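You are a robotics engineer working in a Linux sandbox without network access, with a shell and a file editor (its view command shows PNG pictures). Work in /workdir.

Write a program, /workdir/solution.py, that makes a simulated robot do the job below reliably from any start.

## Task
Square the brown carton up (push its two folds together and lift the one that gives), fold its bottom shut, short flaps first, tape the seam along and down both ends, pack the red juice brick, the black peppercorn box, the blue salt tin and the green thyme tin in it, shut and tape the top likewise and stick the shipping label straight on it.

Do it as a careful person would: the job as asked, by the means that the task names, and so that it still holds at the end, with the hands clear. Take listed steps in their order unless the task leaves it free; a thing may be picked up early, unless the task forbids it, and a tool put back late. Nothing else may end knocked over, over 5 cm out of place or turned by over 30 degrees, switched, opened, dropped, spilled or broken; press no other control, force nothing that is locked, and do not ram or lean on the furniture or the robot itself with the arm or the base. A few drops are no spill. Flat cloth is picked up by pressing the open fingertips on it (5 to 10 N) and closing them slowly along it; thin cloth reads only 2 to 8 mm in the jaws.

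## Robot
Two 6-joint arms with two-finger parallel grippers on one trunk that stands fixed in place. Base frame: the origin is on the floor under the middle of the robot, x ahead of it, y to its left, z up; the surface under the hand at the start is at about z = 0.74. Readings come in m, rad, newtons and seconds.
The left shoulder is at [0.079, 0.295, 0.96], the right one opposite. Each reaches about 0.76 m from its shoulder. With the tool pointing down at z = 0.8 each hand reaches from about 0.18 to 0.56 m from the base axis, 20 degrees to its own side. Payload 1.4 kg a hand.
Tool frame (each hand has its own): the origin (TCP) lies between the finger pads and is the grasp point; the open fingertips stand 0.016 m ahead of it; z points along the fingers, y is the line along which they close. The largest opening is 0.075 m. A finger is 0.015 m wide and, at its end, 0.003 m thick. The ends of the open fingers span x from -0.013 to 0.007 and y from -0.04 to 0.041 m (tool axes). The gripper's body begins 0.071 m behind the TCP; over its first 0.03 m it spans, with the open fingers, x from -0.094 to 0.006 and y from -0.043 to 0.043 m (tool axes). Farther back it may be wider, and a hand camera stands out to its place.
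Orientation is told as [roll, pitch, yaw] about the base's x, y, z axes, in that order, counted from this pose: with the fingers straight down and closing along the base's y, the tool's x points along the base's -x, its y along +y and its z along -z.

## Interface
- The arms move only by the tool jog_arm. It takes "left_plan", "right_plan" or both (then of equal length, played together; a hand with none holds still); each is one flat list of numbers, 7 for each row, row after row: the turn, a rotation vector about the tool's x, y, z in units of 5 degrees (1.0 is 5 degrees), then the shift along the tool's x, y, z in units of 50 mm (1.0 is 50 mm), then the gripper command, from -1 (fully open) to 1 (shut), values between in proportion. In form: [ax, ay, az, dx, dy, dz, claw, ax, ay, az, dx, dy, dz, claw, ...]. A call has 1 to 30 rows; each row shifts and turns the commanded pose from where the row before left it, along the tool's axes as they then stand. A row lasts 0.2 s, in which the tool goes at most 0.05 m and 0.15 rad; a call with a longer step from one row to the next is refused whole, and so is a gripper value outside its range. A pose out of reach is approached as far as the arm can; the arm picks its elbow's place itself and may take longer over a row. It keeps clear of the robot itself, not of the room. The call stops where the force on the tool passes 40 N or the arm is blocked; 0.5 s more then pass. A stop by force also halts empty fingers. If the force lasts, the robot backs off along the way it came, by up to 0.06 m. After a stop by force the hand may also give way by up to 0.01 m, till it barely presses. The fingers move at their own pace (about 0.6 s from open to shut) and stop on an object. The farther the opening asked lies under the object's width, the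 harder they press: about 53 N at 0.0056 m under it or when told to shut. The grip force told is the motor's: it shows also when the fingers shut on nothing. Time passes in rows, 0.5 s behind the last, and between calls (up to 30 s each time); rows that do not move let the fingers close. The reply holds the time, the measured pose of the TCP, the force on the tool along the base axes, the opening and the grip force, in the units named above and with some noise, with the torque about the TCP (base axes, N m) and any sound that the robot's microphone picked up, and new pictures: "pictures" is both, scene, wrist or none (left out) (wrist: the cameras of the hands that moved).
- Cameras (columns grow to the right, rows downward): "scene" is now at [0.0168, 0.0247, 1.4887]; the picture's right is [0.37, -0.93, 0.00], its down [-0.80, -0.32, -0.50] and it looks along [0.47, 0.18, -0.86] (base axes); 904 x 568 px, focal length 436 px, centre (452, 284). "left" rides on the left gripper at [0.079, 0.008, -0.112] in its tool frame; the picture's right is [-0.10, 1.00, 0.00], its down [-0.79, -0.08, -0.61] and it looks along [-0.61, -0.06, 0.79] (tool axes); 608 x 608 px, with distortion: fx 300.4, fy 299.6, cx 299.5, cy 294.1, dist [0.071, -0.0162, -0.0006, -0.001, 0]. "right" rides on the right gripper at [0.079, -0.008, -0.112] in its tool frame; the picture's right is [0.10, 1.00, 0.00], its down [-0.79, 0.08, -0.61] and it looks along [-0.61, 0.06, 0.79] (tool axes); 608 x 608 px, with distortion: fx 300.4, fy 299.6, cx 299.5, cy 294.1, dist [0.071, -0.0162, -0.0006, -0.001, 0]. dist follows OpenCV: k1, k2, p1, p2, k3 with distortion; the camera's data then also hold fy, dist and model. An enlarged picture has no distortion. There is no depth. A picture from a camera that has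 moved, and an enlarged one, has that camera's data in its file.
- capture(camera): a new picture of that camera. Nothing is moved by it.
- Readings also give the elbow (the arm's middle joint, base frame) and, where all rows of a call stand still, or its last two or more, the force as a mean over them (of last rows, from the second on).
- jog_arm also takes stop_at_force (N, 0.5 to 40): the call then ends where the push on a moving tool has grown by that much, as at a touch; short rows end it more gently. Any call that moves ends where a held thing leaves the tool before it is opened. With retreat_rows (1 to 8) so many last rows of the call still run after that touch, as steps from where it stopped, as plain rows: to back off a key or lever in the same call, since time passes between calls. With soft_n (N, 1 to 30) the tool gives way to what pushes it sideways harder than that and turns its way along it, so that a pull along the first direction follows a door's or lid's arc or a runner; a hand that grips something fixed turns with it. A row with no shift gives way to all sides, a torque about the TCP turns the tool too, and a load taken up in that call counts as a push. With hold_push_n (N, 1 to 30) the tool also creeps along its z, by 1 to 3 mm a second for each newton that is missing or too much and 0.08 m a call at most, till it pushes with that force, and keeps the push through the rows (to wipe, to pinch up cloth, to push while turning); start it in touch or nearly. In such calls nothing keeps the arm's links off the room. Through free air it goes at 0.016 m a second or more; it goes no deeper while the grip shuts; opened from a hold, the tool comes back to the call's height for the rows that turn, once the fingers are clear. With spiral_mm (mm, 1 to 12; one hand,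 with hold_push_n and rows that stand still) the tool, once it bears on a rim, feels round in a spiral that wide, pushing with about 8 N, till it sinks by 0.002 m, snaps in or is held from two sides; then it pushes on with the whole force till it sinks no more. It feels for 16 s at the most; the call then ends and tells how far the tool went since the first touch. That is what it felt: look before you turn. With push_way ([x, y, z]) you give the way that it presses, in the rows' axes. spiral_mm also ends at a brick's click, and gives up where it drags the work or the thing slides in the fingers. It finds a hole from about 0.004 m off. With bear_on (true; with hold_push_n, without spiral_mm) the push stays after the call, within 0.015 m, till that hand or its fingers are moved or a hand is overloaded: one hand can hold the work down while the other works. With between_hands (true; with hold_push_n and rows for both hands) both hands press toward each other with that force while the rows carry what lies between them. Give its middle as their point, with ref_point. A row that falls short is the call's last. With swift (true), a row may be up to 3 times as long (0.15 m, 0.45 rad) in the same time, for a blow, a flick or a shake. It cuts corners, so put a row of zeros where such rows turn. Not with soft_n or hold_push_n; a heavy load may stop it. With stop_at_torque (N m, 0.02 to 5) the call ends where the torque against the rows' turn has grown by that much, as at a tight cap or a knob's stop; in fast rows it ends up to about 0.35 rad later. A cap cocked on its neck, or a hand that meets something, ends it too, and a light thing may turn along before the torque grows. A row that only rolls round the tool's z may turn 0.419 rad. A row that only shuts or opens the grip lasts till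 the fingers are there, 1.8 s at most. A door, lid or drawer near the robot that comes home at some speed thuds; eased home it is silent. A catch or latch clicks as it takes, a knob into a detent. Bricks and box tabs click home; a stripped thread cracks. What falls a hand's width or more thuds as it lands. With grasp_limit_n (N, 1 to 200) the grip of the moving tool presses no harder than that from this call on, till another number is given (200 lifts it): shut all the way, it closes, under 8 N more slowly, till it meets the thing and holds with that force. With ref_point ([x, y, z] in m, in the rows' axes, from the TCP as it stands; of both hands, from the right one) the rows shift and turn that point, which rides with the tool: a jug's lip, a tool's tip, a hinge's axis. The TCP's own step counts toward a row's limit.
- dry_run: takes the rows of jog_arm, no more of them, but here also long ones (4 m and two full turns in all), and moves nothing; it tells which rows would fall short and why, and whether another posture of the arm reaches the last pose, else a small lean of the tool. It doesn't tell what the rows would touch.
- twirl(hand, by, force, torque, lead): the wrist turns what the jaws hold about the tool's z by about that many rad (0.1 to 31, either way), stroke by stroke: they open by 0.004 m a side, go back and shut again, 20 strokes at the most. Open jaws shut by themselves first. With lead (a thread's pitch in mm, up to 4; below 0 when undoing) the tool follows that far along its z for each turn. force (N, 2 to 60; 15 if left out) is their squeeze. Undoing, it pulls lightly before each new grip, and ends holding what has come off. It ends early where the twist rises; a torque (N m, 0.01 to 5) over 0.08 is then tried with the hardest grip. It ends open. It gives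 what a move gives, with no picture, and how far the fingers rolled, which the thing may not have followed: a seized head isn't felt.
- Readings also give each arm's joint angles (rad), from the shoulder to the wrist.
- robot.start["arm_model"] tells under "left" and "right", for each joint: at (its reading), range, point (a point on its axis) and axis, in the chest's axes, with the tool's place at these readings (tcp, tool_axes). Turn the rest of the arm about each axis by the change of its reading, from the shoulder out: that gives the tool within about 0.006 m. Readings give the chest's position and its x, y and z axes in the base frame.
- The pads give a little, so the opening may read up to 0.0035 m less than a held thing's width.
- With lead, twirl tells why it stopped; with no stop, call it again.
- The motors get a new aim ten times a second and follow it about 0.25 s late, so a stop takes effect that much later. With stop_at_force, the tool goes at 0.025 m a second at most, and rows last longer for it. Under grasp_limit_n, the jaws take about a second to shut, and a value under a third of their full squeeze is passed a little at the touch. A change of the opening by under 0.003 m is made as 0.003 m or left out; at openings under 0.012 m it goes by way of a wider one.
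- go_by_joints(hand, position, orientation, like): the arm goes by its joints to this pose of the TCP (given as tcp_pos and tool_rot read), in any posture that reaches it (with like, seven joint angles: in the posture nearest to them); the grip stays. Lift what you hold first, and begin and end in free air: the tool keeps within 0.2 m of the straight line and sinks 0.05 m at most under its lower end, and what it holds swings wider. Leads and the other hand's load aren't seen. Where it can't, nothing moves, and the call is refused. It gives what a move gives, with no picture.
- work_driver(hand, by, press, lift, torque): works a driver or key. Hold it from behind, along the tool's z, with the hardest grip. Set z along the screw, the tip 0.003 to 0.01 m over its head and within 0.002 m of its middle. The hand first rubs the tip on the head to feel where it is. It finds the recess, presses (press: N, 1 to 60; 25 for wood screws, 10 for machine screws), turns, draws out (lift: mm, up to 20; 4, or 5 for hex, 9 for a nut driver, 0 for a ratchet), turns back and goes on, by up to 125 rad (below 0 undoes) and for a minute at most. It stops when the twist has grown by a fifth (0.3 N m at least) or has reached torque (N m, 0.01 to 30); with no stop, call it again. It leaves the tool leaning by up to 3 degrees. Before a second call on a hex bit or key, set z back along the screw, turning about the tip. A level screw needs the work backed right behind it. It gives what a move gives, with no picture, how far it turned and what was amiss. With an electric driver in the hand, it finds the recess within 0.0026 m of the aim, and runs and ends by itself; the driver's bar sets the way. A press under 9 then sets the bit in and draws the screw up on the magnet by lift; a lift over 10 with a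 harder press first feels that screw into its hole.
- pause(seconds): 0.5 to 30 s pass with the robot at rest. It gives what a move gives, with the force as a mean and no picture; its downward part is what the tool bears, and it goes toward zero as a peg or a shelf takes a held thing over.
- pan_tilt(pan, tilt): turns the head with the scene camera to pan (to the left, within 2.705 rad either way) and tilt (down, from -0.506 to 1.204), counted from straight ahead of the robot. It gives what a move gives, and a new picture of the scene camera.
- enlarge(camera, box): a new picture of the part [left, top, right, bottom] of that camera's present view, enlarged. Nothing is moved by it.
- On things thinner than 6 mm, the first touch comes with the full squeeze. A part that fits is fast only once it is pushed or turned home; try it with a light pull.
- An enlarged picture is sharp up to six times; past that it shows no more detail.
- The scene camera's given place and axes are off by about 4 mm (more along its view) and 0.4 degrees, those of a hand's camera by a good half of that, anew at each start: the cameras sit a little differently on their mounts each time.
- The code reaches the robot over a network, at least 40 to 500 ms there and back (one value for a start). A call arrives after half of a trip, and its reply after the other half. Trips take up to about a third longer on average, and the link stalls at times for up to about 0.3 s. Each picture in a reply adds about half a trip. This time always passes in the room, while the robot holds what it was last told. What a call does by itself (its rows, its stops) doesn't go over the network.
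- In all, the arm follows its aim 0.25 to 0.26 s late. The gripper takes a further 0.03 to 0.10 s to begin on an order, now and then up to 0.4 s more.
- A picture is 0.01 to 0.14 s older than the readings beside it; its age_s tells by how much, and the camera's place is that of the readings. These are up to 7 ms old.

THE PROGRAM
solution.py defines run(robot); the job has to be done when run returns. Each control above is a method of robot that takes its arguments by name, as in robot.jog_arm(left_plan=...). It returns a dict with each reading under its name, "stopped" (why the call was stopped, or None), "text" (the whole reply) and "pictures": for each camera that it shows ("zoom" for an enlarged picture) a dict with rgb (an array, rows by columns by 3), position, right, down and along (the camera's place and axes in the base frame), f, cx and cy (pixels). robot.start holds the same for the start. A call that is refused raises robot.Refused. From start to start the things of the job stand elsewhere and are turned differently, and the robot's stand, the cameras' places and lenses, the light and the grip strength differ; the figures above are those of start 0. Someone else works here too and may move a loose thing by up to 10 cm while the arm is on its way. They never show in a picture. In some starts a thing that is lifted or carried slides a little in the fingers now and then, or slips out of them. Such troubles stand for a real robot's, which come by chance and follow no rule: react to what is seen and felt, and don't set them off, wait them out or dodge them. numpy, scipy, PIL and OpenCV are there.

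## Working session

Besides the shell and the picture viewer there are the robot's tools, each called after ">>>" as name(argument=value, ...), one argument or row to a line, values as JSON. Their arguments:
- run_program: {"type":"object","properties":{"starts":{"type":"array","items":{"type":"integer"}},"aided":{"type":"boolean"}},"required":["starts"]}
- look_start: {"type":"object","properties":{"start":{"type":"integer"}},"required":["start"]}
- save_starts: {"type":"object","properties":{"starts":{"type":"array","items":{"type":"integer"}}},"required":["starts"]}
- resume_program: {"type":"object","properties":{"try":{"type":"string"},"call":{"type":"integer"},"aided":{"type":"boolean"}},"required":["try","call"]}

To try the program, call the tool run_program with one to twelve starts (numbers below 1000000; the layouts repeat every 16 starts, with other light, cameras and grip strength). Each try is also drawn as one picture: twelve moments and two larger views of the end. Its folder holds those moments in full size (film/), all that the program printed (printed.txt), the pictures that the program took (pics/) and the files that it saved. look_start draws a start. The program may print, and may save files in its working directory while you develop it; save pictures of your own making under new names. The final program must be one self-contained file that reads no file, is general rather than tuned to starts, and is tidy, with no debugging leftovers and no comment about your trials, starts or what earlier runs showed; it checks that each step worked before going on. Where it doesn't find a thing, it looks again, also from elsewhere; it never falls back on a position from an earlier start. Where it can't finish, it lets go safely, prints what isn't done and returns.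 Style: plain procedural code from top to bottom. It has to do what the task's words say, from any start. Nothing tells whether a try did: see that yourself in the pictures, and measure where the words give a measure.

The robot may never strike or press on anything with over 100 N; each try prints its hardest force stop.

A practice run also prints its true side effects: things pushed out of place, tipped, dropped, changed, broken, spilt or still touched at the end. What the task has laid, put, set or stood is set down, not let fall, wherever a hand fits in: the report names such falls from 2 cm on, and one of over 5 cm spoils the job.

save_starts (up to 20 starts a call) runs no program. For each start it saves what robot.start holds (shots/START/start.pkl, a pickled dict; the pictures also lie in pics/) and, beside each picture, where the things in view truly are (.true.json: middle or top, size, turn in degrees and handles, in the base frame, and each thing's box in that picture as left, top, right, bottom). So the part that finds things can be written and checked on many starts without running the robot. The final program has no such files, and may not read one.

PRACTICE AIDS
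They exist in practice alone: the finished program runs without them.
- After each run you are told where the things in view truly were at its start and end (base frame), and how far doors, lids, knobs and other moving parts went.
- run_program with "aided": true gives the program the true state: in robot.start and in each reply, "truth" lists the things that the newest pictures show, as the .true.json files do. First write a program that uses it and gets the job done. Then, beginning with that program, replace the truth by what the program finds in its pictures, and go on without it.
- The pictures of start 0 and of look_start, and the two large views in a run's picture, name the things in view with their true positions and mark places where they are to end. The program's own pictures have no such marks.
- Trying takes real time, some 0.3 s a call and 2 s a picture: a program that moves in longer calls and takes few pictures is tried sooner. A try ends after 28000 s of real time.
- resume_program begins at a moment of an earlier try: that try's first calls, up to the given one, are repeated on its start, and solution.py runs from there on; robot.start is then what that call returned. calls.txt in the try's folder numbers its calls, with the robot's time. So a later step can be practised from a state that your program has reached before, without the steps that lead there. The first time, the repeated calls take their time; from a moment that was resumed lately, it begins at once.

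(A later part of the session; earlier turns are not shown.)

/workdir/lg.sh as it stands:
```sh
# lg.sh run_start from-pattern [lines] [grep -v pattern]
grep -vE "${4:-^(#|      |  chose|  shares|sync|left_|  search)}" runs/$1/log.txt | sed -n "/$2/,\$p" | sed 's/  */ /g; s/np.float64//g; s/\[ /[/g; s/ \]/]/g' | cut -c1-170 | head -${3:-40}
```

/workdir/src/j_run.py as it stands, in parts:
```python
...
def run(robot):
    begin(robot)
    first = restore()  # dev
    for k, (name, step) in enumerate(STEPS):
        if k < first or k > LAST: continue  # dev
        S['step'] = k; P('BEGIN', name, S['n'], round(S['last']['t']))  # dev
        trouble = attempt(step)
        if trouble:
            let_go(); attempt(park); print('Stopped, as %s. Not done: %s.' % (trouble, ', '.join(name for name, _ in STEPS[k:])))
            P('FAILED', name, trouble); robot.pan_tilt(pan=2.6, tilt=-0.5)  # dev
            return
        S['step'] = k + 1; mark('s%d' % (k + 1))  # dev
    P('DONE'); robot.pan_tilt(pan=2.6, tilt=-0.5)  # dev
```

>>> run_program(
  starts=[22,16,23,26],
  aided=true,
)

```text
start 22: the program ran to its end; ended at 634 s after 373 calls; force stops 0; side effects: none; picture: runs/088_start22/film.png
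truly, at the start (base frame, m): red juice brick middle [0.398, 0.269, 0.758], turned 2.0 degrees; brown carton inside top [0.458, 0.1, 0.818], turned -90.0 degrees; black peppercorn box middle [0.41, 0.37, 0.755], turned 0.0 degrees; blue salt tin middle [0.594, 0.443, 0.76], turned -133.0 degrees; green thyme tin middle [0.488, 0.39, 0.759], turned -179.0 degrees; shipping label middle [0.65, 0.3, 0.815], turned -90.0 degrees; brown carton back bottom flap middle [0.414, -0.05, 0.751], turned to 0.0 degrees (shut 90.0, open 0.0); brown carton right bottom flap middle [0.418, -0.08, 0.744], turned to -0.0 degrees (shut 90.0, open 0.0); brown carton front bottom flap middle [0.414, 0.1, 0.742], turned to 0.0 degrees (shut 90.0, open 0.0); brown carton left bottom flap middle [0.418, 0.13, 0.748], turned to 0.0 degrees (shut 90.0, open 0.0); brown carton back wall middle [0.505, -0.05, 0.751], turned to 178.0 degrees (shut 90.0, open 0.0); brown carton left wall middle [0.505, 0.13, 0.748], turned to 2.0 degrees (shut 90.0, open 0.0); brown carton back top flap middle [0.596, -0.05, 0.751], turned to 0.0 degrees (shut 90.0, open 0.0); brown carton front top flap middle [0.596, 0.1, 0.742], turned to 0.0 degrees (shut 90.0, open 0.0); brown carton left top flap middle [0.592, 0.13, 0.748], turned to 0.0 degrees (shut 90.0, open 0.0); red tape gun middle [0.554, -0.281, 0.769], turned 10.0 degrees
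truly, at the end (base frame, m): brown carton middle [0.42, -0.01, 0.869], turned -24.0 degrees; red juice brick middle [0.398, 0.269, 0.758], turned 2.0 degrees; brown carton inside top [0.45, 0.06, 0.916], turned -24.0 degrees; black peppercorn box middle [0.41, 0.37, 0.755], turned 0.0 degrees; blue salt tin middle [0.594, 0.443, 0.76], turned -133.0 degrees; green thyme tin middle [0.488, 0.39, 0.759], turned -179.0 degrees; shipping label middle [0.65, 0.3, 0.815], turned -90.0 degrees; brown carton back bottom flap middle [0.473, 0.103, 0.948], turned to 47.6 degrees (shut 90.0, open 0.0); brown carton left bottom flap middle [0.389, 0.086, 0.921], turned to 85.6 degrees (shut 90.0, open 0.0); red tape gun middle [0.365, -0.254, 0.769], turned -61.0 degrees; brown carton left wall middle [0.354, 0.102, 0.869], turned to 88.6 degrees (shut 90.0, open 0.0); brown carton front bottom flap middle [0.419, -0.011, 0.96], turned to -1.1 degrees (shut 90.0, open 0.0); brown carton back wall middle [0.484, 0.129, 0.869], turned to 91.4 degrees (shut 90.0, open 0.0); blue thyme pot middle [0.475, -0.47, 0.76], turned 90.0 degrees; green chives pot middle [0.4, -0.545, 0.76], turned 90.0 degrees
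truly, parts that move: brown carton back bottom flap turns from 90 (shut) to 0 (open) degrees: 0 at the start, -86.2 to 90.3 on the way, 47.6 at the end; brown carton right bottom flap turns from 90 (shut) to 0 (open) degrees: -0 at the start, -0 to 101.5 on the way, 87.9 at the end; brown carton front bottom flap turns from 90 (shut) to 0 (open) degrees: 0 at the start, -3.3 to 8.7 on the way, -1.1 at the end; brown carton left bottom flap turns from 90 (shut) to 0 (open) degrees: 0 at the start, 0 to 101.5 on the way, 85.6 at the end; brown carton back wall turns from 90 (shut) to 0 (open) degrees: 178 at the start, 45 to 178 on the way, 91.4 at the end; brown carton left wall turns from 90 (shut) to 0 (open) degrees: 2 at the start, 2 to 135 on the way, 88.6 at the end; brown carton back top flap turns from 90 (shut) to 0 (open) degrees: 0 at the start, -1.7 to 15.4 on the way, 4.5 at the end; brown carton front top flap turns from 90 (shut) to 0 (open) degrees: 0 at the start, -13 to 6.5 on the way, 0.2 at the end

start 16: the program ran to its end; ended at 500 s after 277 calls; force stops 0; side effects: none; picture: runs/088_start16/film.png
truly, at the start (base frame, m): brown carton middle [0.449, -0.025, 0.742], turned -124.0 degrees; red juice brick middle [0.367, 0.168, 0.758], turned -97.0 degrees; brown carton inside top [0.41, 0.001, 0.818], turned -124.0 degrees; black peppercorn box middle [0.488, 0.368, 0.755], turned 29.0 degrees; blue salt tin middle [0.378, 0.344, 0.76], turned 135.0 degrees; green thyme tin middle [0.45, 0.18, 0.759], turned -50.0 degrees; shipping label middle [0.592, 0.208, 0.815], turned -95.0 degrees; brown carton back bottom flap middle [0.289, -0.098, 0.751], turned to 0.0 degrees (shut 90.0, open 0.0); brown carton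 right bottom flap middle [0.276, -0.125, 0.744], turned to -0.0 degrees (shut 90.0, open 0.0); brown carton front bottom flap middle [0.373, 0.026, 0.742], turned to 0.0 degrees (shut 90.0, open 0.0); brown carton left bottom flap middle [0.394, 0.049, 0.748], turned to 0.0 degrees (shut 90.0, open 0.0); brown carton back wall middle [0.365, -0.149, 0.751], turned to 178.0 degrees (shut 90.0, open 0.0); brown carton left wall middle [0.466, 0.0, 0.748], turned to 2.0 degrees (shut 90.0, open 0.0); brown carton back top flap middle [0.441, -0.2, 0.751], turned to 0.0 degrees (shut 90.0, open 0.0); brown carton front top flap middle [0.525, -0.076, 0.742], turned to 0.0 degrees (shut 90.0, open 0.0); brown carton left top flap middle [0.538, -0.049, 0.748], turned to 0.0 degrees (shut 90.0, open 0.0)
truly, at the end (base frame, m): brown carton middle [0.447, -0.055, 0.742], turned -83.0 degrees; red juice brick middle [0.367, 0.168, 0.758], turned -97.0 degrees; green thyme tin middle [0.45, 0.18, 0.759], turned -50.0 degrees; shipping label middle [0.592, 0.208, 0.815], turned -95.0 degrees; brown carton back bottom flap middle [0.378, -0.149, 0.897], turned to -47.9 degrees (shut 90.0, open 0.0); brown carton right bottom flap middle [0.377, -0.213, 0.805], turned to 0.6 degrees (shut 90.0, open 0.0); red tape gun middle [0.255, -0.483, 0.769], turned 27.0 degrees; brown carton back wall middle [0.456, -0.139, 0.869], turned to 124.5 degrees (shut 90.0, open 0.0); brown carton right wall middle [0.464, -0.203, 0.804], turned to 55.5 degrees (shut 90.0, open 0.0); purple shallot pot middle [0.3, -0.57, 0.76], turned 90.0 degrees; blue thyme pot middle [0.375, -0.57, 0.76], turned 90.0 degrees; brown carton back top flap middle [0.547, -0.129, 0.869], turned to -0.4 degrees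 (shut 90.0, open 0.0)
truly, parts that move: brown carton back bottom flap turns from 90 (shut) to 0 (open) degrees: 0 at the start, -90.4 to 0 on the way, -47.9 at the end; brown carton right bottom flap turns from 90 (shut) to 0 (open) degrees: -0 at the start, -0.1 to 1.2 on the way, 0.6 at the end; brown carton front bottom flap turns from 90 (shut) to 0 (open) degrees: 0 at the start, -0.5 to 0.9 on the way, 0.6 at the end; brown carton left bottom flap turns from 90 (shut) to 0 (open) degrees: 0 at the start, -0.8 to 4.3 on the way, -0.6 at the end; brown carton back wall turns from 90 (shut) to 0 (open) degrees: 178 at the start, 70.7 to 178 on the way, 124.5 at the end; brown carton left wall turns from 90 (shut) to 0 (open) degrees: 2 at the start, 2 to 109.3 on the way, 55.5 at the end; brown carton back top flap turns from 90 (shut) to 0 (open) degrees: 0 at the start, -1 to 0.5 on the way, -0.4 at the end; brown carton front top flap turns from 90 (shut) to 0 (open) degrees: 0 at the start, 0 to 1.5 on the way, 1 at the end
Stopped, as the walls do not give. Not done: squaring the carton up, standing it bottom up, folding the bottom, taping the bottom, turning the carton over, packing, folding the top, taping the top, sticking the label on, putting the gun back.

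start 23: the program ran to its end; ended at 412 s after 249 calls; force stops 1, the hardest at 45 N; side effects: none; picture: runs/088_start23/film.png
truly, at the start (base frame, m): brown carton middle [0.391, -0.005, 0.742], turned -87.0 degrees; red juice brick middle [0.306, 0.318, 0.758], turned 68.0 degrees; brown carton inside top [0.344, -0.008, 0.818], turned -87.0 degrees; black peppercorn box middle [0.524, 0.302, 0.755], turned 74.0 degrees; blue salt tin middle [0.318, 0.199, 0.76], turned 167.0 degrees; green thyme tin middle [0.189, 0.181, 0.759], turned -144.0 degrees; shipping label middle [0.549, 0.151, 0.815], turned -92.0 degrees; brown carton left bottom flap middle [0.302, 0.021, 0.748], turned to 0.0 degrees (shut 90.0, open 0.0); brown carton front bottom flap middle [0.3, -0.01, 0.742], turned to 0.0 degrees (shut 90.0, open 0.0); brown carton left wall middle [0.39, 0.025, 0.748], turned to 2.0 degrees (shut 90.0, open 0.0); brown carton back bottom flap middle [0.307, -0.159, 0.751], turned to 0.0 degrees (shut 90.0, open 0.0); brown carton back wall middle [0.398, -0.155, 0.751], turned to 178.0 degrees (shut 90.0, open 0.0); brown carton left top flap middle [0.477, 0.029, 0.748], turned to 0.0 degrees (shut 90.0, open 0.0); brown carton front top flap middle [0.482, -0.001, 0.742], turned to 0.0 degrees (shut 90.0, open 0.0); brown carton back top flap middle [0.489, -0.151, 0.751], turned to 0.0 degrees (shut 90.0, open 0.0); label feeder middle [0.575, 0.15, 0.777], turned -92.0 degrees
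truly, at the end (base frame, m): brown carton middle [0.397, -0.005, 0.742], turned -70.0 degrees; red juice brick middle [0.306, 0.318, 0.758], turned 68.0 degrees; brown carton inside top [0.353, -0.021, 0.818], turned -70.0 degrees; black peppercorn box middle [0.524, 0.302, 0.755], turned 74.0 degrees; blue salt tin middle [0.318, 0.199, 0.76], turned 167.0 degrees; green thyme tin middle [0.189, 0.181, 0.759], turned -144.0 degrees; shipping label middle [0.549, 0.151, 0.815], turned -92.0 degrees; red tape gun middle [0.479, -0.39, 0.769], turned 55.0 degrees
truly, parts that move: brown carton left bottom flap turns from 90 (shut) to 0 (open) degrees: 0 at the start, 0 to 0 on the way, 0 at the end; brown carton front bottom flap turns from 90 (shut) to 0 (open) degrees: 0 at the start, 0 to 0 on the way, 0 at the end; brown carton left wall turns from 90 (shut) to 0 (open) degrees: 2 at the start, 2 to 2 on the way, 2 at the end; brown carton back bottom flap turns from 90 (shut) to 0 (open) degrees: 0 at the start, 0 to 0.5 on the way, 0.5 at the end; brown carton back wall turns from 90 (shut) to 0 (open) degrees: 178 at the start, 178 to 178 on the way, 178 at the end; brown carton left top flap turns from 90 (shut) to 0 (open) degrees: 0 at the start, 0 to 0 on the way, 0 at the end; brown carton front top flap turns from 90 (shut) to 0 (open) degrees: 0 at the start, 0 to 0 on the way, 0 at the end; brown carton back top flap turns from 90 (shut) to 0 (open) degrees: 0 at the start, 0 to 0 on the way, 0 at the end
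Stopped, as stopped in row 6 (right hand): the force on the tool passed its limit at 45 N (the readings are from after the stop); the commanded pose is now the measured one. Not done: squaring the carton up, standing it bottom up, folding the bottom, taping the bottom, turning the carton over, packing, folding the top, taping the top, sticking the label on, putting the gun back.

start 26: the program ran to its end; ended at 413 s after 239 calls; force stops 0; side effects: none; picture: runs/088_start26/film.png
truly, at the start (base frame, m): brown carton middle [0.355, 0.0, 0.742], turned -90.0 degrees; red juice brick middle [0.311, 0.171, 0.758], turned 97.0 degrees; brown carton inside top [0.308, 0.0, 0.818], turned -90.0 degrees; black peppercorn box middle [0.47, 0.322, 0.755], turned 13.0 degrees; blue salt tin middle [0.259, 0.268, 0.76], turned -166.0 degrees; green thyme tin middle [0.357, 0.312, 0.759], turned 159.0 degrees; shipping label middle [0.5, 0.2, 0.815], turned -90.0 degrees; brown carton left bottom flap middle [0.268, 0.03, 0.748], turned to 0.0 degrees (shut 90.0, open 0.0); brown carton front bottom flap middle [0.264, 0.0, 0.742], turned to 0.0 degrees (shut 90.0, open 0.0); brown carton left wall middle [0.355, 0.03, 0.748], turned to 2.0 degrees (shut 90.0, open 0.0); brown carton back bottom flap middle [0.264, -0.15, 0.751], turned to 0.0 degrees (shut 90.0, open 0.0); brown carton back wall middle [0.355, -0.15, 0.751], turned to 178.0 degrees (shut 90.0, open 0.0); brown carton left top flap middle [0.442, 0.03, 0.748], turned to 0.0 degrees (shut 90.0, open 0.0); brown carton front top flap middle [0.446, 0.0, 0.742], turned to 0.0 degrees (shut 90.0, open 0.0); brown carton back top flap middle [0.446, -0.15, 0.751], turned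 to 0.0 degrees (shut 90.0, open 0.0); label feeder middle [0.526, 0.2, 0.777], turned -90.0 degrees
truly, at the end (base frame, m): brown carton middle [0.42, -0.056, 0.742], turned -73.0 degrees; red juice brick middle [0.311, 0.171, 0.758], turned 97.0 degrees; brown carton inside top [0.375, -0.069, 0.818], turned -73.0 degrees; shipping label middle [0.5, 0.2, 0.815], turned -90.0 degrees; brown carton back bottom flap middle [0.386, -0.213, 0.825], turned to -47.9 degrees (shut 90.0, open 0.0); red tape gun middle [0.203, -0.477, 0.769], turned 19.0 degrees; brown carton right bottom flap middle [0.389, -0.249, 0.768], turned to 0.6 degrees (shut 90.0, open 0.0); brown carton back wall middle [0.462, -0.19, 0.797], turned to 160.0 degrees (shut 90.0, open 0.0); blue thyme pot middle [0.325, -0.57, 0.76], turned 90.0 degrees; purple shallot pot middle [0.25, -0.57, 0.76], turned 90.0 degrees; black vinegar pot middle [0.4, -0.57, 0.76], turned 90.0 degrees
truly, parts that move: brown carton left bottom flap turns from 90 (shut) to 0 (open) degrees: 0 at the start, 0 to 3.7 on the way, 0.9 at the end; brown carton front bottom flap turns from 90 (shut) to 0 (open) degrees: 0 at the start, -0.3 to 0.1 on the way, 0.1 at the end; brown carton left wall turns from 90 (shut) to 0 (open) degrees: 2 at the start, 2 to 56.9 on the way, 36.3 at the end; brown carton back bottom flap turns from 90 (shut) to 0 (open) degrees: 0 at the start, -86.6 to 0.5 on the way, -47.9 at the end; brown carton back wall turns from 90 (shut) to 0 (open) degrees: 178 at the start, 123.1 to 178 on the way, 160 at the end; brown carton left top flap turns from 90 (shut) to 0 (open) degrees: 0 at the start, 0 to 0.2 on the way, 0.2 at the end; brown carton front top flap turns from 90 (shut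) to 0 (open) degrees: 0 at the start, 0 to 1.2 on the way, 0.8 at the end; brown carton back top flap turns from 90 (shut) to 0 (open) degrees: 0 at the start, -0.5 to 0 on the way, -0.4 at the end
Stopped, as stopped in row 2 (left hand): the arm was blocked (hand on something outside); the commanded pose is now the measured one. Not done: squaring the carton up, standing it bottom up, folding the bottom, taping the bottom, turning the carton over, packing, folding the top, taping the top, sticking the label on, putting the gun back.
```

```bash
cd /workdir; sed -i 's/; robot.pan_tilt(pan=2.6, tilt=-0.5)//' src/j_run.py; cat > sq.sh <<'E'
# sq.sh run_start from [width]: one-line digest
sh lg.sh $1 "$2" 400 | sed 's/^ T \([^ ]*\) (\[\([^]]*\)\], \([-0-9]*\).0, \([0-9]*\)) */\1 \3,\4 /; s/^ T \([^ ]*\) None */\1 /; s/ rw:[0-9]*//; s/== measured/M/; s/front wall err.* K/K/; s/long axis //; s/\[\[.*//; s/; the commanded.*//' | grep -vE '^ T |^ ft|^\(' | tr '\n' '|' | cut -c1-${3:-1500}; echo
E
for s in 22 16 23 26; do echo == $s; sh sq.sh 088_start$s 'BEGIN squaring' 2300; done
```

```text
== 22
BEGIN squaring the carton up 107 178| M 0.96 K [0.504 0.025 0.747] 90.0 skew 2.4 |STEP part_walls 109 178| opening spot [0.504 0.1] 0 0.16|edge -90,0 | error [0.0058 0. -0.0019]|flap -90,0 bbf:-5|flap -90,0 bbf:-12|flap -90,0 bbf:-27|!! None|TROUBLE out of reach| M 0.92 K [0.513 0.024 0.747] 95.1 skew 2.8 |STEP part_walls 136 234| opening spot [0.507 0.099] 5 0.35|edge -85,0 bbf:-20| error [-0.0099 -0. -0.0018]|flap -85,0 bbf:-30|flap -85,0 bbf:-33|flap -85,0 bbf:-18|flap -85,0 bbf:-18|flap -85,0 bbf:-18|pinched -84,0 bbf:-38|turn -85,1 bbf:-53|turn -85,1 bbf:-68|turn -85,1 bbf:-82|!! None|TROUBLE out of reach|!! None|TROUBLE out of reach|l|| M 0.94 K [0.534 0.025 0.747] 98.0 skew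 2.8 |STEP part_walls 178 311| opening spot [0.524 0.099] 8 0.56|edge -82,0 bbf:-41| error [0.0063 0. -0.001]|flap -82,0 bbf:-47|flap -82,0 bbf:-48|flap -82,0 bbf:-57|flap -82,0 bbf:-67|flap -82,0 bbf:-46|pinched -77,2 bbf:-41|turn -78,2 bbf:-55|turn -79,2 bbf:-70|turn -79,2 bbf:-84|pinned -79,2 bbf:-84|lift -80,3 bbf:-85 lw:12|lift -80,3 bbf:-85 lw:27|lift -80,3 bbf:-86 lw:41|lift -80,3 bbf:-86 lw:56|lift -80,4 bbf:-85 lw:74|lift -81,2 bbf:-86 lw:47|lift -81,2 bbf:-86 lw:33|open -77,0 bbf:-49 lw:23| M 0.91 K [0.536 0.035 0.773] 102.6 skew 23.4 |MARK opened 228|STEP bend_walls 228 404| move left [0.533 0.031 0.773] 98 0.61|down -82,0 bbf:-45 lw:23| M 0.94 K [0.533 0.028 0.774] 97.6 skew 23.7 | shift [-0.06 -0.026 0.]|4 -82,1 bbf:-45 lw:20|5 -88,1 bbf:-45 lw:22|13 -87,1 bbf:-45 lw:46|12.5 -86,6 bbf:-45 lw:50|10.2 -87,9 bbf:-45 lw:51|8.7 -88,12 bbf:-45 lw:54|11.2 -88,12 bbf:-45 lw:55|7.7 -88,14 bbf:-45 lw:57|10.2 -88,14 bbf:-45 lw:57|12.7 -88,14 bbf:-45 lw:58|!! stopped in row 1 (right hand): the held thing left the tool|15.2 -101,3 bbf:-45 lw:120|12.1 -102,0 bbf:-45 lw:122| M 0.89 K [0.474 0.035 0.818] 87.8 skew 90.1 |MARK s3 276|BEGIN standing it bottom up 276 477|STEP <lambda> 276 477| move left [0.43 0.035 0.869] 162 1.0|down -18,90 bbf:-46 lw:84| M 0.89 K [0.425 0.036 0.869] 161.8 skew 83.8 |MARK s4 290|BEGIN folding the bottom 290 503|STEP <lambda> 290 503|turn -18,90 bbf:-46 lbf:12 lw:84|turn -18,90 bbf:-46 lbf:26 lw:84|turn -18,90 bbf:-46 lbf:39 lw:84|turn -18,90 bbf:-46 fbf:-3 lbf:52 lw:84|press -19,90 bbf:-46 fbf:-2 lbf:52 lw:85|press -19,90 bbf:-46 fbf:-3 lbf:57 lw:85|press -

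== 16
BEGIN squaring the carton up 107 180| M 0.90 K [0.406 -0.086 0.746] 55.1 skew 1.6 |STEP part_walls 109 180| opening spot [0.44 -0.03] 3 0.29|dragged -85,0 | M 0.96 K [0.446 -0.104 0.746] 95.0 skew 1.8 |edge -85,0 | error [0.0052 -0. -0.0017]|flap -85,0 bbf:-7|flap -85,0 bbf:-14|flap -85,0 bbf:-27|!! None|TROUBLE out of reach|| M 0.91 K [0.46 -0.101 0.746] 97.7 skew 2.3 |STEP part_walls 148 268| opening spot [0.45 -0.027] 8 0.34|edge -82,0 bbf:-10| error [0.0055 -0. -0.001]|flap -82,0 bbf:-13|flap -82,0 bbf:-19|flap -82,0 bbf:-26|flap -82,0 bbf:-36|flap -81,0 bbf:-31|pinched -81,0 bbf:-42|turn -82,1 bbf:-57|turn -82,1 bbf:-73|turn -82,1 bbf:-87|pinned -82,1 bbf:-87|lift -82,1 bbf:-88 lw:14|lift -82,1 bbf:-88 lw:28|lift -82,1 bbf:-87 lw:47|lift -81,0 bbf:-88 lbf:4 lw:52|lift -79,1 bbf:-90 lbf:4 lw:53|lift -80,1 bbf:-88 lw:46|lift -80,2 bbf:-87 lw:30|open -81,0 bbf:-49 lw:20| M 0.88 K [0.46 -0.097 0.769] 98.8 skew 19.9 |MARK opened 198|STEP bend_walls 198 365| shift [-0.03 -0.078 0.]|4 -82,0 bbf:-49 lw:16|5 -83,0 bbf:-49 lw:20|13 -84,0 bbf:-49 lw:40|13 -83,6 bbf:-49 lw:43|11.4 -83,11 bbf:-49 lw:44|9.6 -84,13 bbf:-49 lw:46|8.4 -84,15 bbf:-49 lw:48|10.9 -84,15 bbf:-49 lw:49|13.4 -84,15 bbf:-49 lw:50|15.9 -84,15 bbf:-49 lw:49|TROUBLE the walls do not give| M 0.91 K [0.449 -0.112 0.763] 97.1 skew 15.0 |STEP bend_walls 221 406| shift [0. -0.052 0.]|4 -84,4 bbf:-48 lw:13|5 -84,1 bbf:-48 lw:13|13 -85,0 bbf:-48 lw:34|13 -84,6 bbf:-48 lw:39|12.0 -84,12 bbf:-48 lw:40|9.9 -84,15 bbf:-48 lw:42|8.5 -84,17 bbf:-48 lw:44|11.0 -84,17 bbf:-48 lw:45|13.5 -84,17 bbf:-48 lw:45|16.0 -84,17 bbf:-48 lw:46|TROUBLE the walls do not give| M 0.92 K [0.459 -0.118 0.761] 100.1 skew 13.4 |STEP bend_walls 244 446| shift [0. -0.052 0.]|4 -81,0 bbf:-48 lw:10|5 -81,1 bbf:-48 lw:12|13 -81,0 bbf:-48 lw:32|13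 -81,2 bbf:-48 lw:44|12.1 -80,9 bbf:-48 lw:44|10.0 -81,12 bbf:-48 lw:45|8.6 -81,15 bbf:-48 lw:47|11.1 -81,15 bbf:-48 lw:48|13.6 -81,14 bbf:-48 lw:50|16.1 -81,14 bbf:-48 lw:52|12.6 -81,16 bbf:-48 lw:50|15.1 -81,15 bbf:-48 lw:55|TROUBLE the walls do not give|!! stopped in row 3 (right hand): the held thing left the tool|| M 0.92 K [0.452 -0.097 0.806] 96.6 skew 56.0 |TROUBLE the walls do not give|FAILED squaring the carton up the walls do not give|

== 23
BEGIN squaring the carton up 122 196| M 0.97 K [0.394 -0.081 0.746] 92.8 skew 2.2 | watch green thyme tin 0.07 [-0.008 -0.006 0.]| at green 0.05 [0.253 -0.505 0.763] 159 err [64 -686 4] 0| at green 0.23 [0.254 -0.492 0.763] 90 err [65 -673 4] 0| hunt green thyme tin 0.49| hunt green thyme tin 0.23| hunt green thyme tin 0| hunt green thyme tin 0.48| hunt green thyme tin 0.24| hunt green thyme tin 0| hunt green thyme tin 0.42| hunt green thyme tin 0.65| at green [0.184 0.18 0.759] 19 err [-5 -1 0] 0| at green 0.47 [0.188 0.179 0.759] 21 err [-1 -2 0] 0| at green 0.84 [0.184 0.179 0.759] 40 err [-5 -2 0] 0|STEP part_walls 154 252| opening spot [0.4 -0.005] 19 0.32|dragged | M 0.98 K [0.41 -0.076 0.746] 108.4 skew 2.2 |!! None|TROUBLE out of reach|l| M 0.98 K [0.408 -0.078 0.746] 108.5 skew 2.2 |STEP part_walls 182 304| opening spot [0.4 -0.005] 19 0.33|dragged -70,0 | M 0.98 K [0.423 -0.075 0.746] 109.8 skew 2.2 |edge -70,0 | error [-0.0033 -0. 0.0031]|flap -70,0 |flap -70,0 |flap -70,0 |flap -70,0 |flap -70,0 |TROUBLE the flap is not in the hand| M 0.98 K [0.422 -0.075 0.746] 109.8 skew 2.2 |STEP part_walls 226 372| opening spot [0.397 -0.005] 20 0.33|!! stopped in row 6 (right hand): the force on the tool passed its limit at 45 N (the readings are from after the stop)|TROUBLE stopped in row 6 (right hand): the force on the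 tool passed its limit at 45 N (the readings are from after the stop)|l|| M 0.98 K [0.422 -0.076 0.746] 109.8 skew 2.2 |TROUBLE stopped in row 6 (right hand): the force on the tool passed its limit at 45 N (the readings are from after the stop)|FAILED squaring the carton up stopped in row 6 (right hand): the force on the tool passed its limit at 45 N (the readings are from after the stop)|

== 26
BEGIN squaring the carton up 112 188| M 0.98 K [0.354 -0.074 0.746] 90.1 skew 2.2 |STEP part_walls 114 188| opening spot [0.4 -0.005] 19 0.34|dragged -73,0 | M 0.98 K [0.423 -0.081 0.746] 107.2 skew 1.9 |edge -73,0 | error [0.0009 -0. -0.0022]|flap -73,0 bbf:-8|flap -73,0 bbf:-12|flap -73,0 bbf:-21|flap -73,0 bbf:-32|flap -73,0 bbf:-22|pinched -72,0 bbf:-40|turn -73,0 bbf:-55|turn -73,0 bbf:-71|turn -73,0 bbf:-84|pinned -73,0 bbf:-84|lift -73,0 bbf:-85 lw:12|lift -73,0 bbf:-85 lw:28|lift -73,0 bbf:-86 lw:43|lift -73,0 bbf:-85 lbf:4 lw:52|lift -71,1 bbf:-87 lbf:4 lw:53|lift -72,1 bbf:-85 lw:44|lift -72,2 bbf:-85 lw:31|open -69,0 bbf:-48 lw:20| M 0.95 K [0.416 -0.067 0.769] 110.7 skew 19.9 |MARK opened 177|STEP bend_walls 177 307| shift [0. -0.104 0.]|4 -70,0 bbf:-48 lw:17|5 -69,0 bbf:-48 lw:22|13 -70,0 bbf:-48 lw:34|13 -69,1 bbf:-48 lw:57|!! stopped in row 2 (left hand): the arm was blocked (hand on something outside)|TROUBLE stopped in row 2 (left hand): the arm was blocked (hand on something outside)| M 0.95 K [0.436 -0.129 0.767] 108.8 skew 18.4 |STEP bend_walls 197 342| shift [0. -0.052 0.]|4 -72,0 bbf:-48 lw:16|5 -72,0 bbf:-48 lw:20|13 -73,0 bbf:-48 lw:35|!! stopped in row 2 (left hand): the arm was blocked (hand on something outside)|TROUBLE stopped in row 2 (left hand): the arm was blocked (hand on something outside)| M 0.94 K [0.444 -0.142 0.768] 107.5 skew 19.5 |STEP bend_walls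 216 374| shift [0. -0.026 0.]|4 -73,0 bbf:-48 lw:16|5 -73,0 bbf:-48 lw:21|13 -73,0 bbf:-48 lw:31|13 -73,0 bbf:-48 lw:48|!! stopped in row 2 (left hand): the arm was blocked (hand on something outside)|TROUBLE stopped in row 2 (left hand): the arm was blocked (hand on something outside)|| M 0.95 K [0.439 -0.122 0.769] 107.2 skew 20.0 |TROUBLE stopped in row 2 (left hand): the arm was blocked (hand on something outside)|FAILED squaring the carton up stopped in row 2 (left hand): the arm was blocked (hand on something outside)|
```

```bash
cd /workdir; for s in 22 16 23; do grep -B1 '^!! None' runs/088_start$s/log.txt | grep '^#' | cut -c1-420; done; grep -A3 "BEGIN squaring" runs/088_start22/log.txt >/dev/null; sed -n '/STEP part_walls 182/,/TROUBLE/p' runs/088_start23/log.txt | grep -E 'chose right|^#' | tail -22 | cut -c1-130; sh sq.sh 088_start22 'BEGIN folding' 2600
```

```text
#127 t=220.2 r p=[ 0.4133 -0.0332  0.806 ] F=[ 4.5 -0.   3.5] o=0.0303 right hand out of reach, approached as far as the arm can: row 1 (row 1: the arm would meet the other arm; short by 0.004 m and 0.017 rad)
#168 t=295.9 l p=[0.4388 0.0149 0.7577] F=[ 8.2 -2.8 -9.6] o=0.0000 left hand out of reach, approached as far as the arm can: row 1 (row 1: the arm would meet the other arm; short by 0.007 m and 0.0 rad)
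#170 t=298.3 r p=[ 0.444  -0.0407  0.8015] F=[1.8 0.4 1.6] o=0.0146 right hand out of reach, approached as far as the arm can: row 2 (row 2: the arm would meet the other arm; short by 0.015 m and 0.052 rad)
#139 t=253.5 r p=[ 0.3569 -0.1748  0.799 ] F=[1.  3.4 7.9] o=0.0304 right hand out of reach, approached as far as the arm can: row 2 (row 2: the arm would meet the other arm; short by 0.006 m and 0.0 rad)
#173 t=290.7 r p=[ 0.299  -0.1689  0.7734] F=[ 16.7  16.8 -18.5] o=0.0297 right hand out of reach, approached as far as the arm can: row 3 (row 3: the arm would meet the robot's body; short by 0.011 m and 0.0 rad)
#197 t=334.1 l p=[ 0.409  -0.0778  0.7634] F=[ 0.2  0.3 -2.3] o=0.0400
#198 t=334.9 l p=[ 0.408  -0.0755  0.7619] F=[ 0.3  0.1 -2.1] o=0.0400
#199 t=336.8 l p=[ 0.404  -0.0705  0.7514] F=[  0.5  -0.5 -14.7] o=0.0400
#200 t=339.7 r p=[ 0.315  -0.1727  0.79  ] F=[ 2.2  3.3 -3.9] o=0.0297
#201 t=341.1 r p=[ 0.3142 -0.1686  0.764 ] F=[ 0.2  0.8 -0.9] o=0.0297
#202 t=342.0 r p=[ 0.3137 -0.1687  0.7633] F=[-1.7 -1.7  2.3] o=0.0297
#203 t=343.3 r p=[ 0.3142 -0.1701  0.7486] F=[ 2.4  2.8 -4.4] o=0.0297
#204 t=345.2 r p=[ 0.3153 -0.1686  0.7475] F=[ 17.   20.5 -28.9] o=0.0297
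#205 t=346.3 r p=[ 0.3272 -0.1667  0.7561] F=[ 2.1  1.4 -2.1] o=0.0297
#206 t=347.4 r p=[ 0.3346 -0.1643  0.7722] F=[ 0.8  1.1 -2. ] o=0.0297
#207 t=348.2 r p=[ 0.332  -0.1637  0.7708] F=[ 0.2  0.6 -0.9] o=0.0297
#208 t=349.3 r p=[ 0.3328 -0.1641  0.7811] F=[-1.1 -0.5  0.9] o=0.0297
#209 t=350.2 r p=[ 0.3331 -0.1636  0.7824] F=[-0.9 -0.2  0.7] o=0.0297
#210 t=351.3 r p=[ 0.3385 -0.1604  0.7973] F=[-0.9 -0.6  1.1] o=0.0297
#211 t=352.2 r p=[ 0.3387 -0.1612  0.7973] F=[ 0.2  0.5 -0.3] o=0.0297
#212 t=353.3 r p=[ 0.3481 -0.1586  0.8091] F=[-0.3 -0.2  0.4] o=0.0297
#213 t=354.3 r p=[ 0.3481 -0.1585  0.8093] F=[-0.4 -0.4  0.6] o=0.0297
#214 t=355.6 r p=[ 0.3413 -0.1609  0.7951] F=[ 1.   0.9 -0.9] o=0.0297
#215 t=356.5 r p=[ 0.336  -0.1617  0.7892] F=[-1.1 -1.3  1.5] o=0.0297
#216 t=358.0 r p=[ 0.3491 -0.1609  0.7871] F=[ 0.8 -0.  -0.3] o=0.0297
#217 t=358.9 r p=[ 0.3486 -0.1602  0.7865] F=[ 2.2  0.8 -1.3] o=0.0297
#218 t=360.0 r p=[ 0.3487 -0.1599  0.7865] F=[ 1.6  0.7 -0.7] o=0.0000
BEGIN folding the bottom 290 503|STEP <lambda> 290 503|turn -18,90 bbf:-46 lbf:12 lw:84|turn -18,90 bbf:-46 lbf:26 lw:84|turn -18,90 bbf:-46 lbf:39 lw:84|turn -18,90 bbf:-46 fbf:-3 lbf:52 lw:84|press -19,90 bbf:-46 fbf:-2 lbf:52 lw:85|press -19,90 bbf:-46 fbf:-3 lbf:57 lw:85|press -20,90 bbf:-46 lbf:98 lw:87| M 0.86 K [0.435 0.03 0.869] 160.0 skew 85.8 |STEP <lambda> 307 528|turn -20,90 bbf:-46 ftf:3 lbf:49 lw:86 rbf:14|turn -20,90 bbf:-46 lbf:49 lw:86 rbf:26|turn -20,90 bbf:-46 ftf:2 lbf:49 lw:86 rbf:40|turn -20,90 bbf:-46 ftf:2 lbf:49 lw:86 rbf:52|press -21,90 bbf:-46 ftf:2 lbf:49 lw:86 rbf:63|press -21,90 bbf:-46 ftf:2 lbf:49 lw:86 rbf:77|press -21,90 bbf:-46 lbf:49 lw:86 rbf:84| M 0.79 K [0.426 0.031 0.869] 159.2 skew 86.0 |MARK creased0 324|STEP lock_short_flaps 324 554|fold -21,90 bbf:-46 lbf:54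 lw:86 rbf:49|fold -22,90 bbf:-46 fbf:-2 lbf:62 lw:86 rbf:60|fold -22,90 bbf:-46 lbf:79 lw:87 rbf:67|fold -22,90 bbf:-46 lbf:100 lw:87 rbf:79|fold -22,90 bbf:-46 lbf:100 lw:87 rbf:90|fold -22,90 bbf:-46 lbf:100 lw:87 rbf:98|held -22,90 bbf:-46 lbf:100 lw:88 rbf:100|fold -22,90 bbf:-46 lbf:100 lw:88 rbf:100|fold -22,90 bbf:-27 lbf:100 lw:88 rbf:101|fold -22,89 bbf:-7 lbf:100 lw:88 rbf:100|fold -22,89 bbf:15 ftf:3 lbf:99 lw:88 rbf:99|fold -22,90 bbf:36 ftf:4 lbf:98 lw:88 rbf:98|fold -22,90 bbf:52 ftf:5 lbf:99 lw:88 rbf:98|fold -22,90 bbf:56 ftf:6 lbf:102 lw:88 rbf:102|over -22,90 bbf:90 lbf:90 lw:87 rbf:90| M 0.80 K [0.429 0.014 0.869] 157.1 skew 87.2 |MARK locked0 351|STEP shut_long_flaps 351 597|fold -23,90 bbf:49 lbf:85 lw:87 rbf:89|fold -23,90 bbf:62 lbf:87 lw:87 rbf:89|fold -23,90 bbf:76 lbf:88 lw:87 rbf:89|fold -23,90 bbf:90 lbf:90 lw:87 rbf:90|fold -23,90 bbf:90 lbf:90 lw:87 rbf:90|fold -23,90 bbf:90 btf:2 fbf:8 lbf:90 lw:87 rbf:90|fold -24,90 bbf:90 btf:10 fbf:9 ftf:-2 lbf:90 lw:88 rbf:90|fold -24,91 bbf:90 btf:15 fbf:8 ftf:-3 lbf:90 lw:88 rbf:90|fold -23,90 bbf:50 fbf:3 ftf:-4 lbf:86 lw:88 rbf:88|fold -23,90 bbf:50 ftf:-7 lbf:86 lw:88 rbf:88|fold -23,90 bbf:49 ftf:-13 lbf:86 lw:89 rbf:88| M 0.85 K [0.451 0.059 0.869] 156.4 skew 88.2 |MARK s5 372|DONE|
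```

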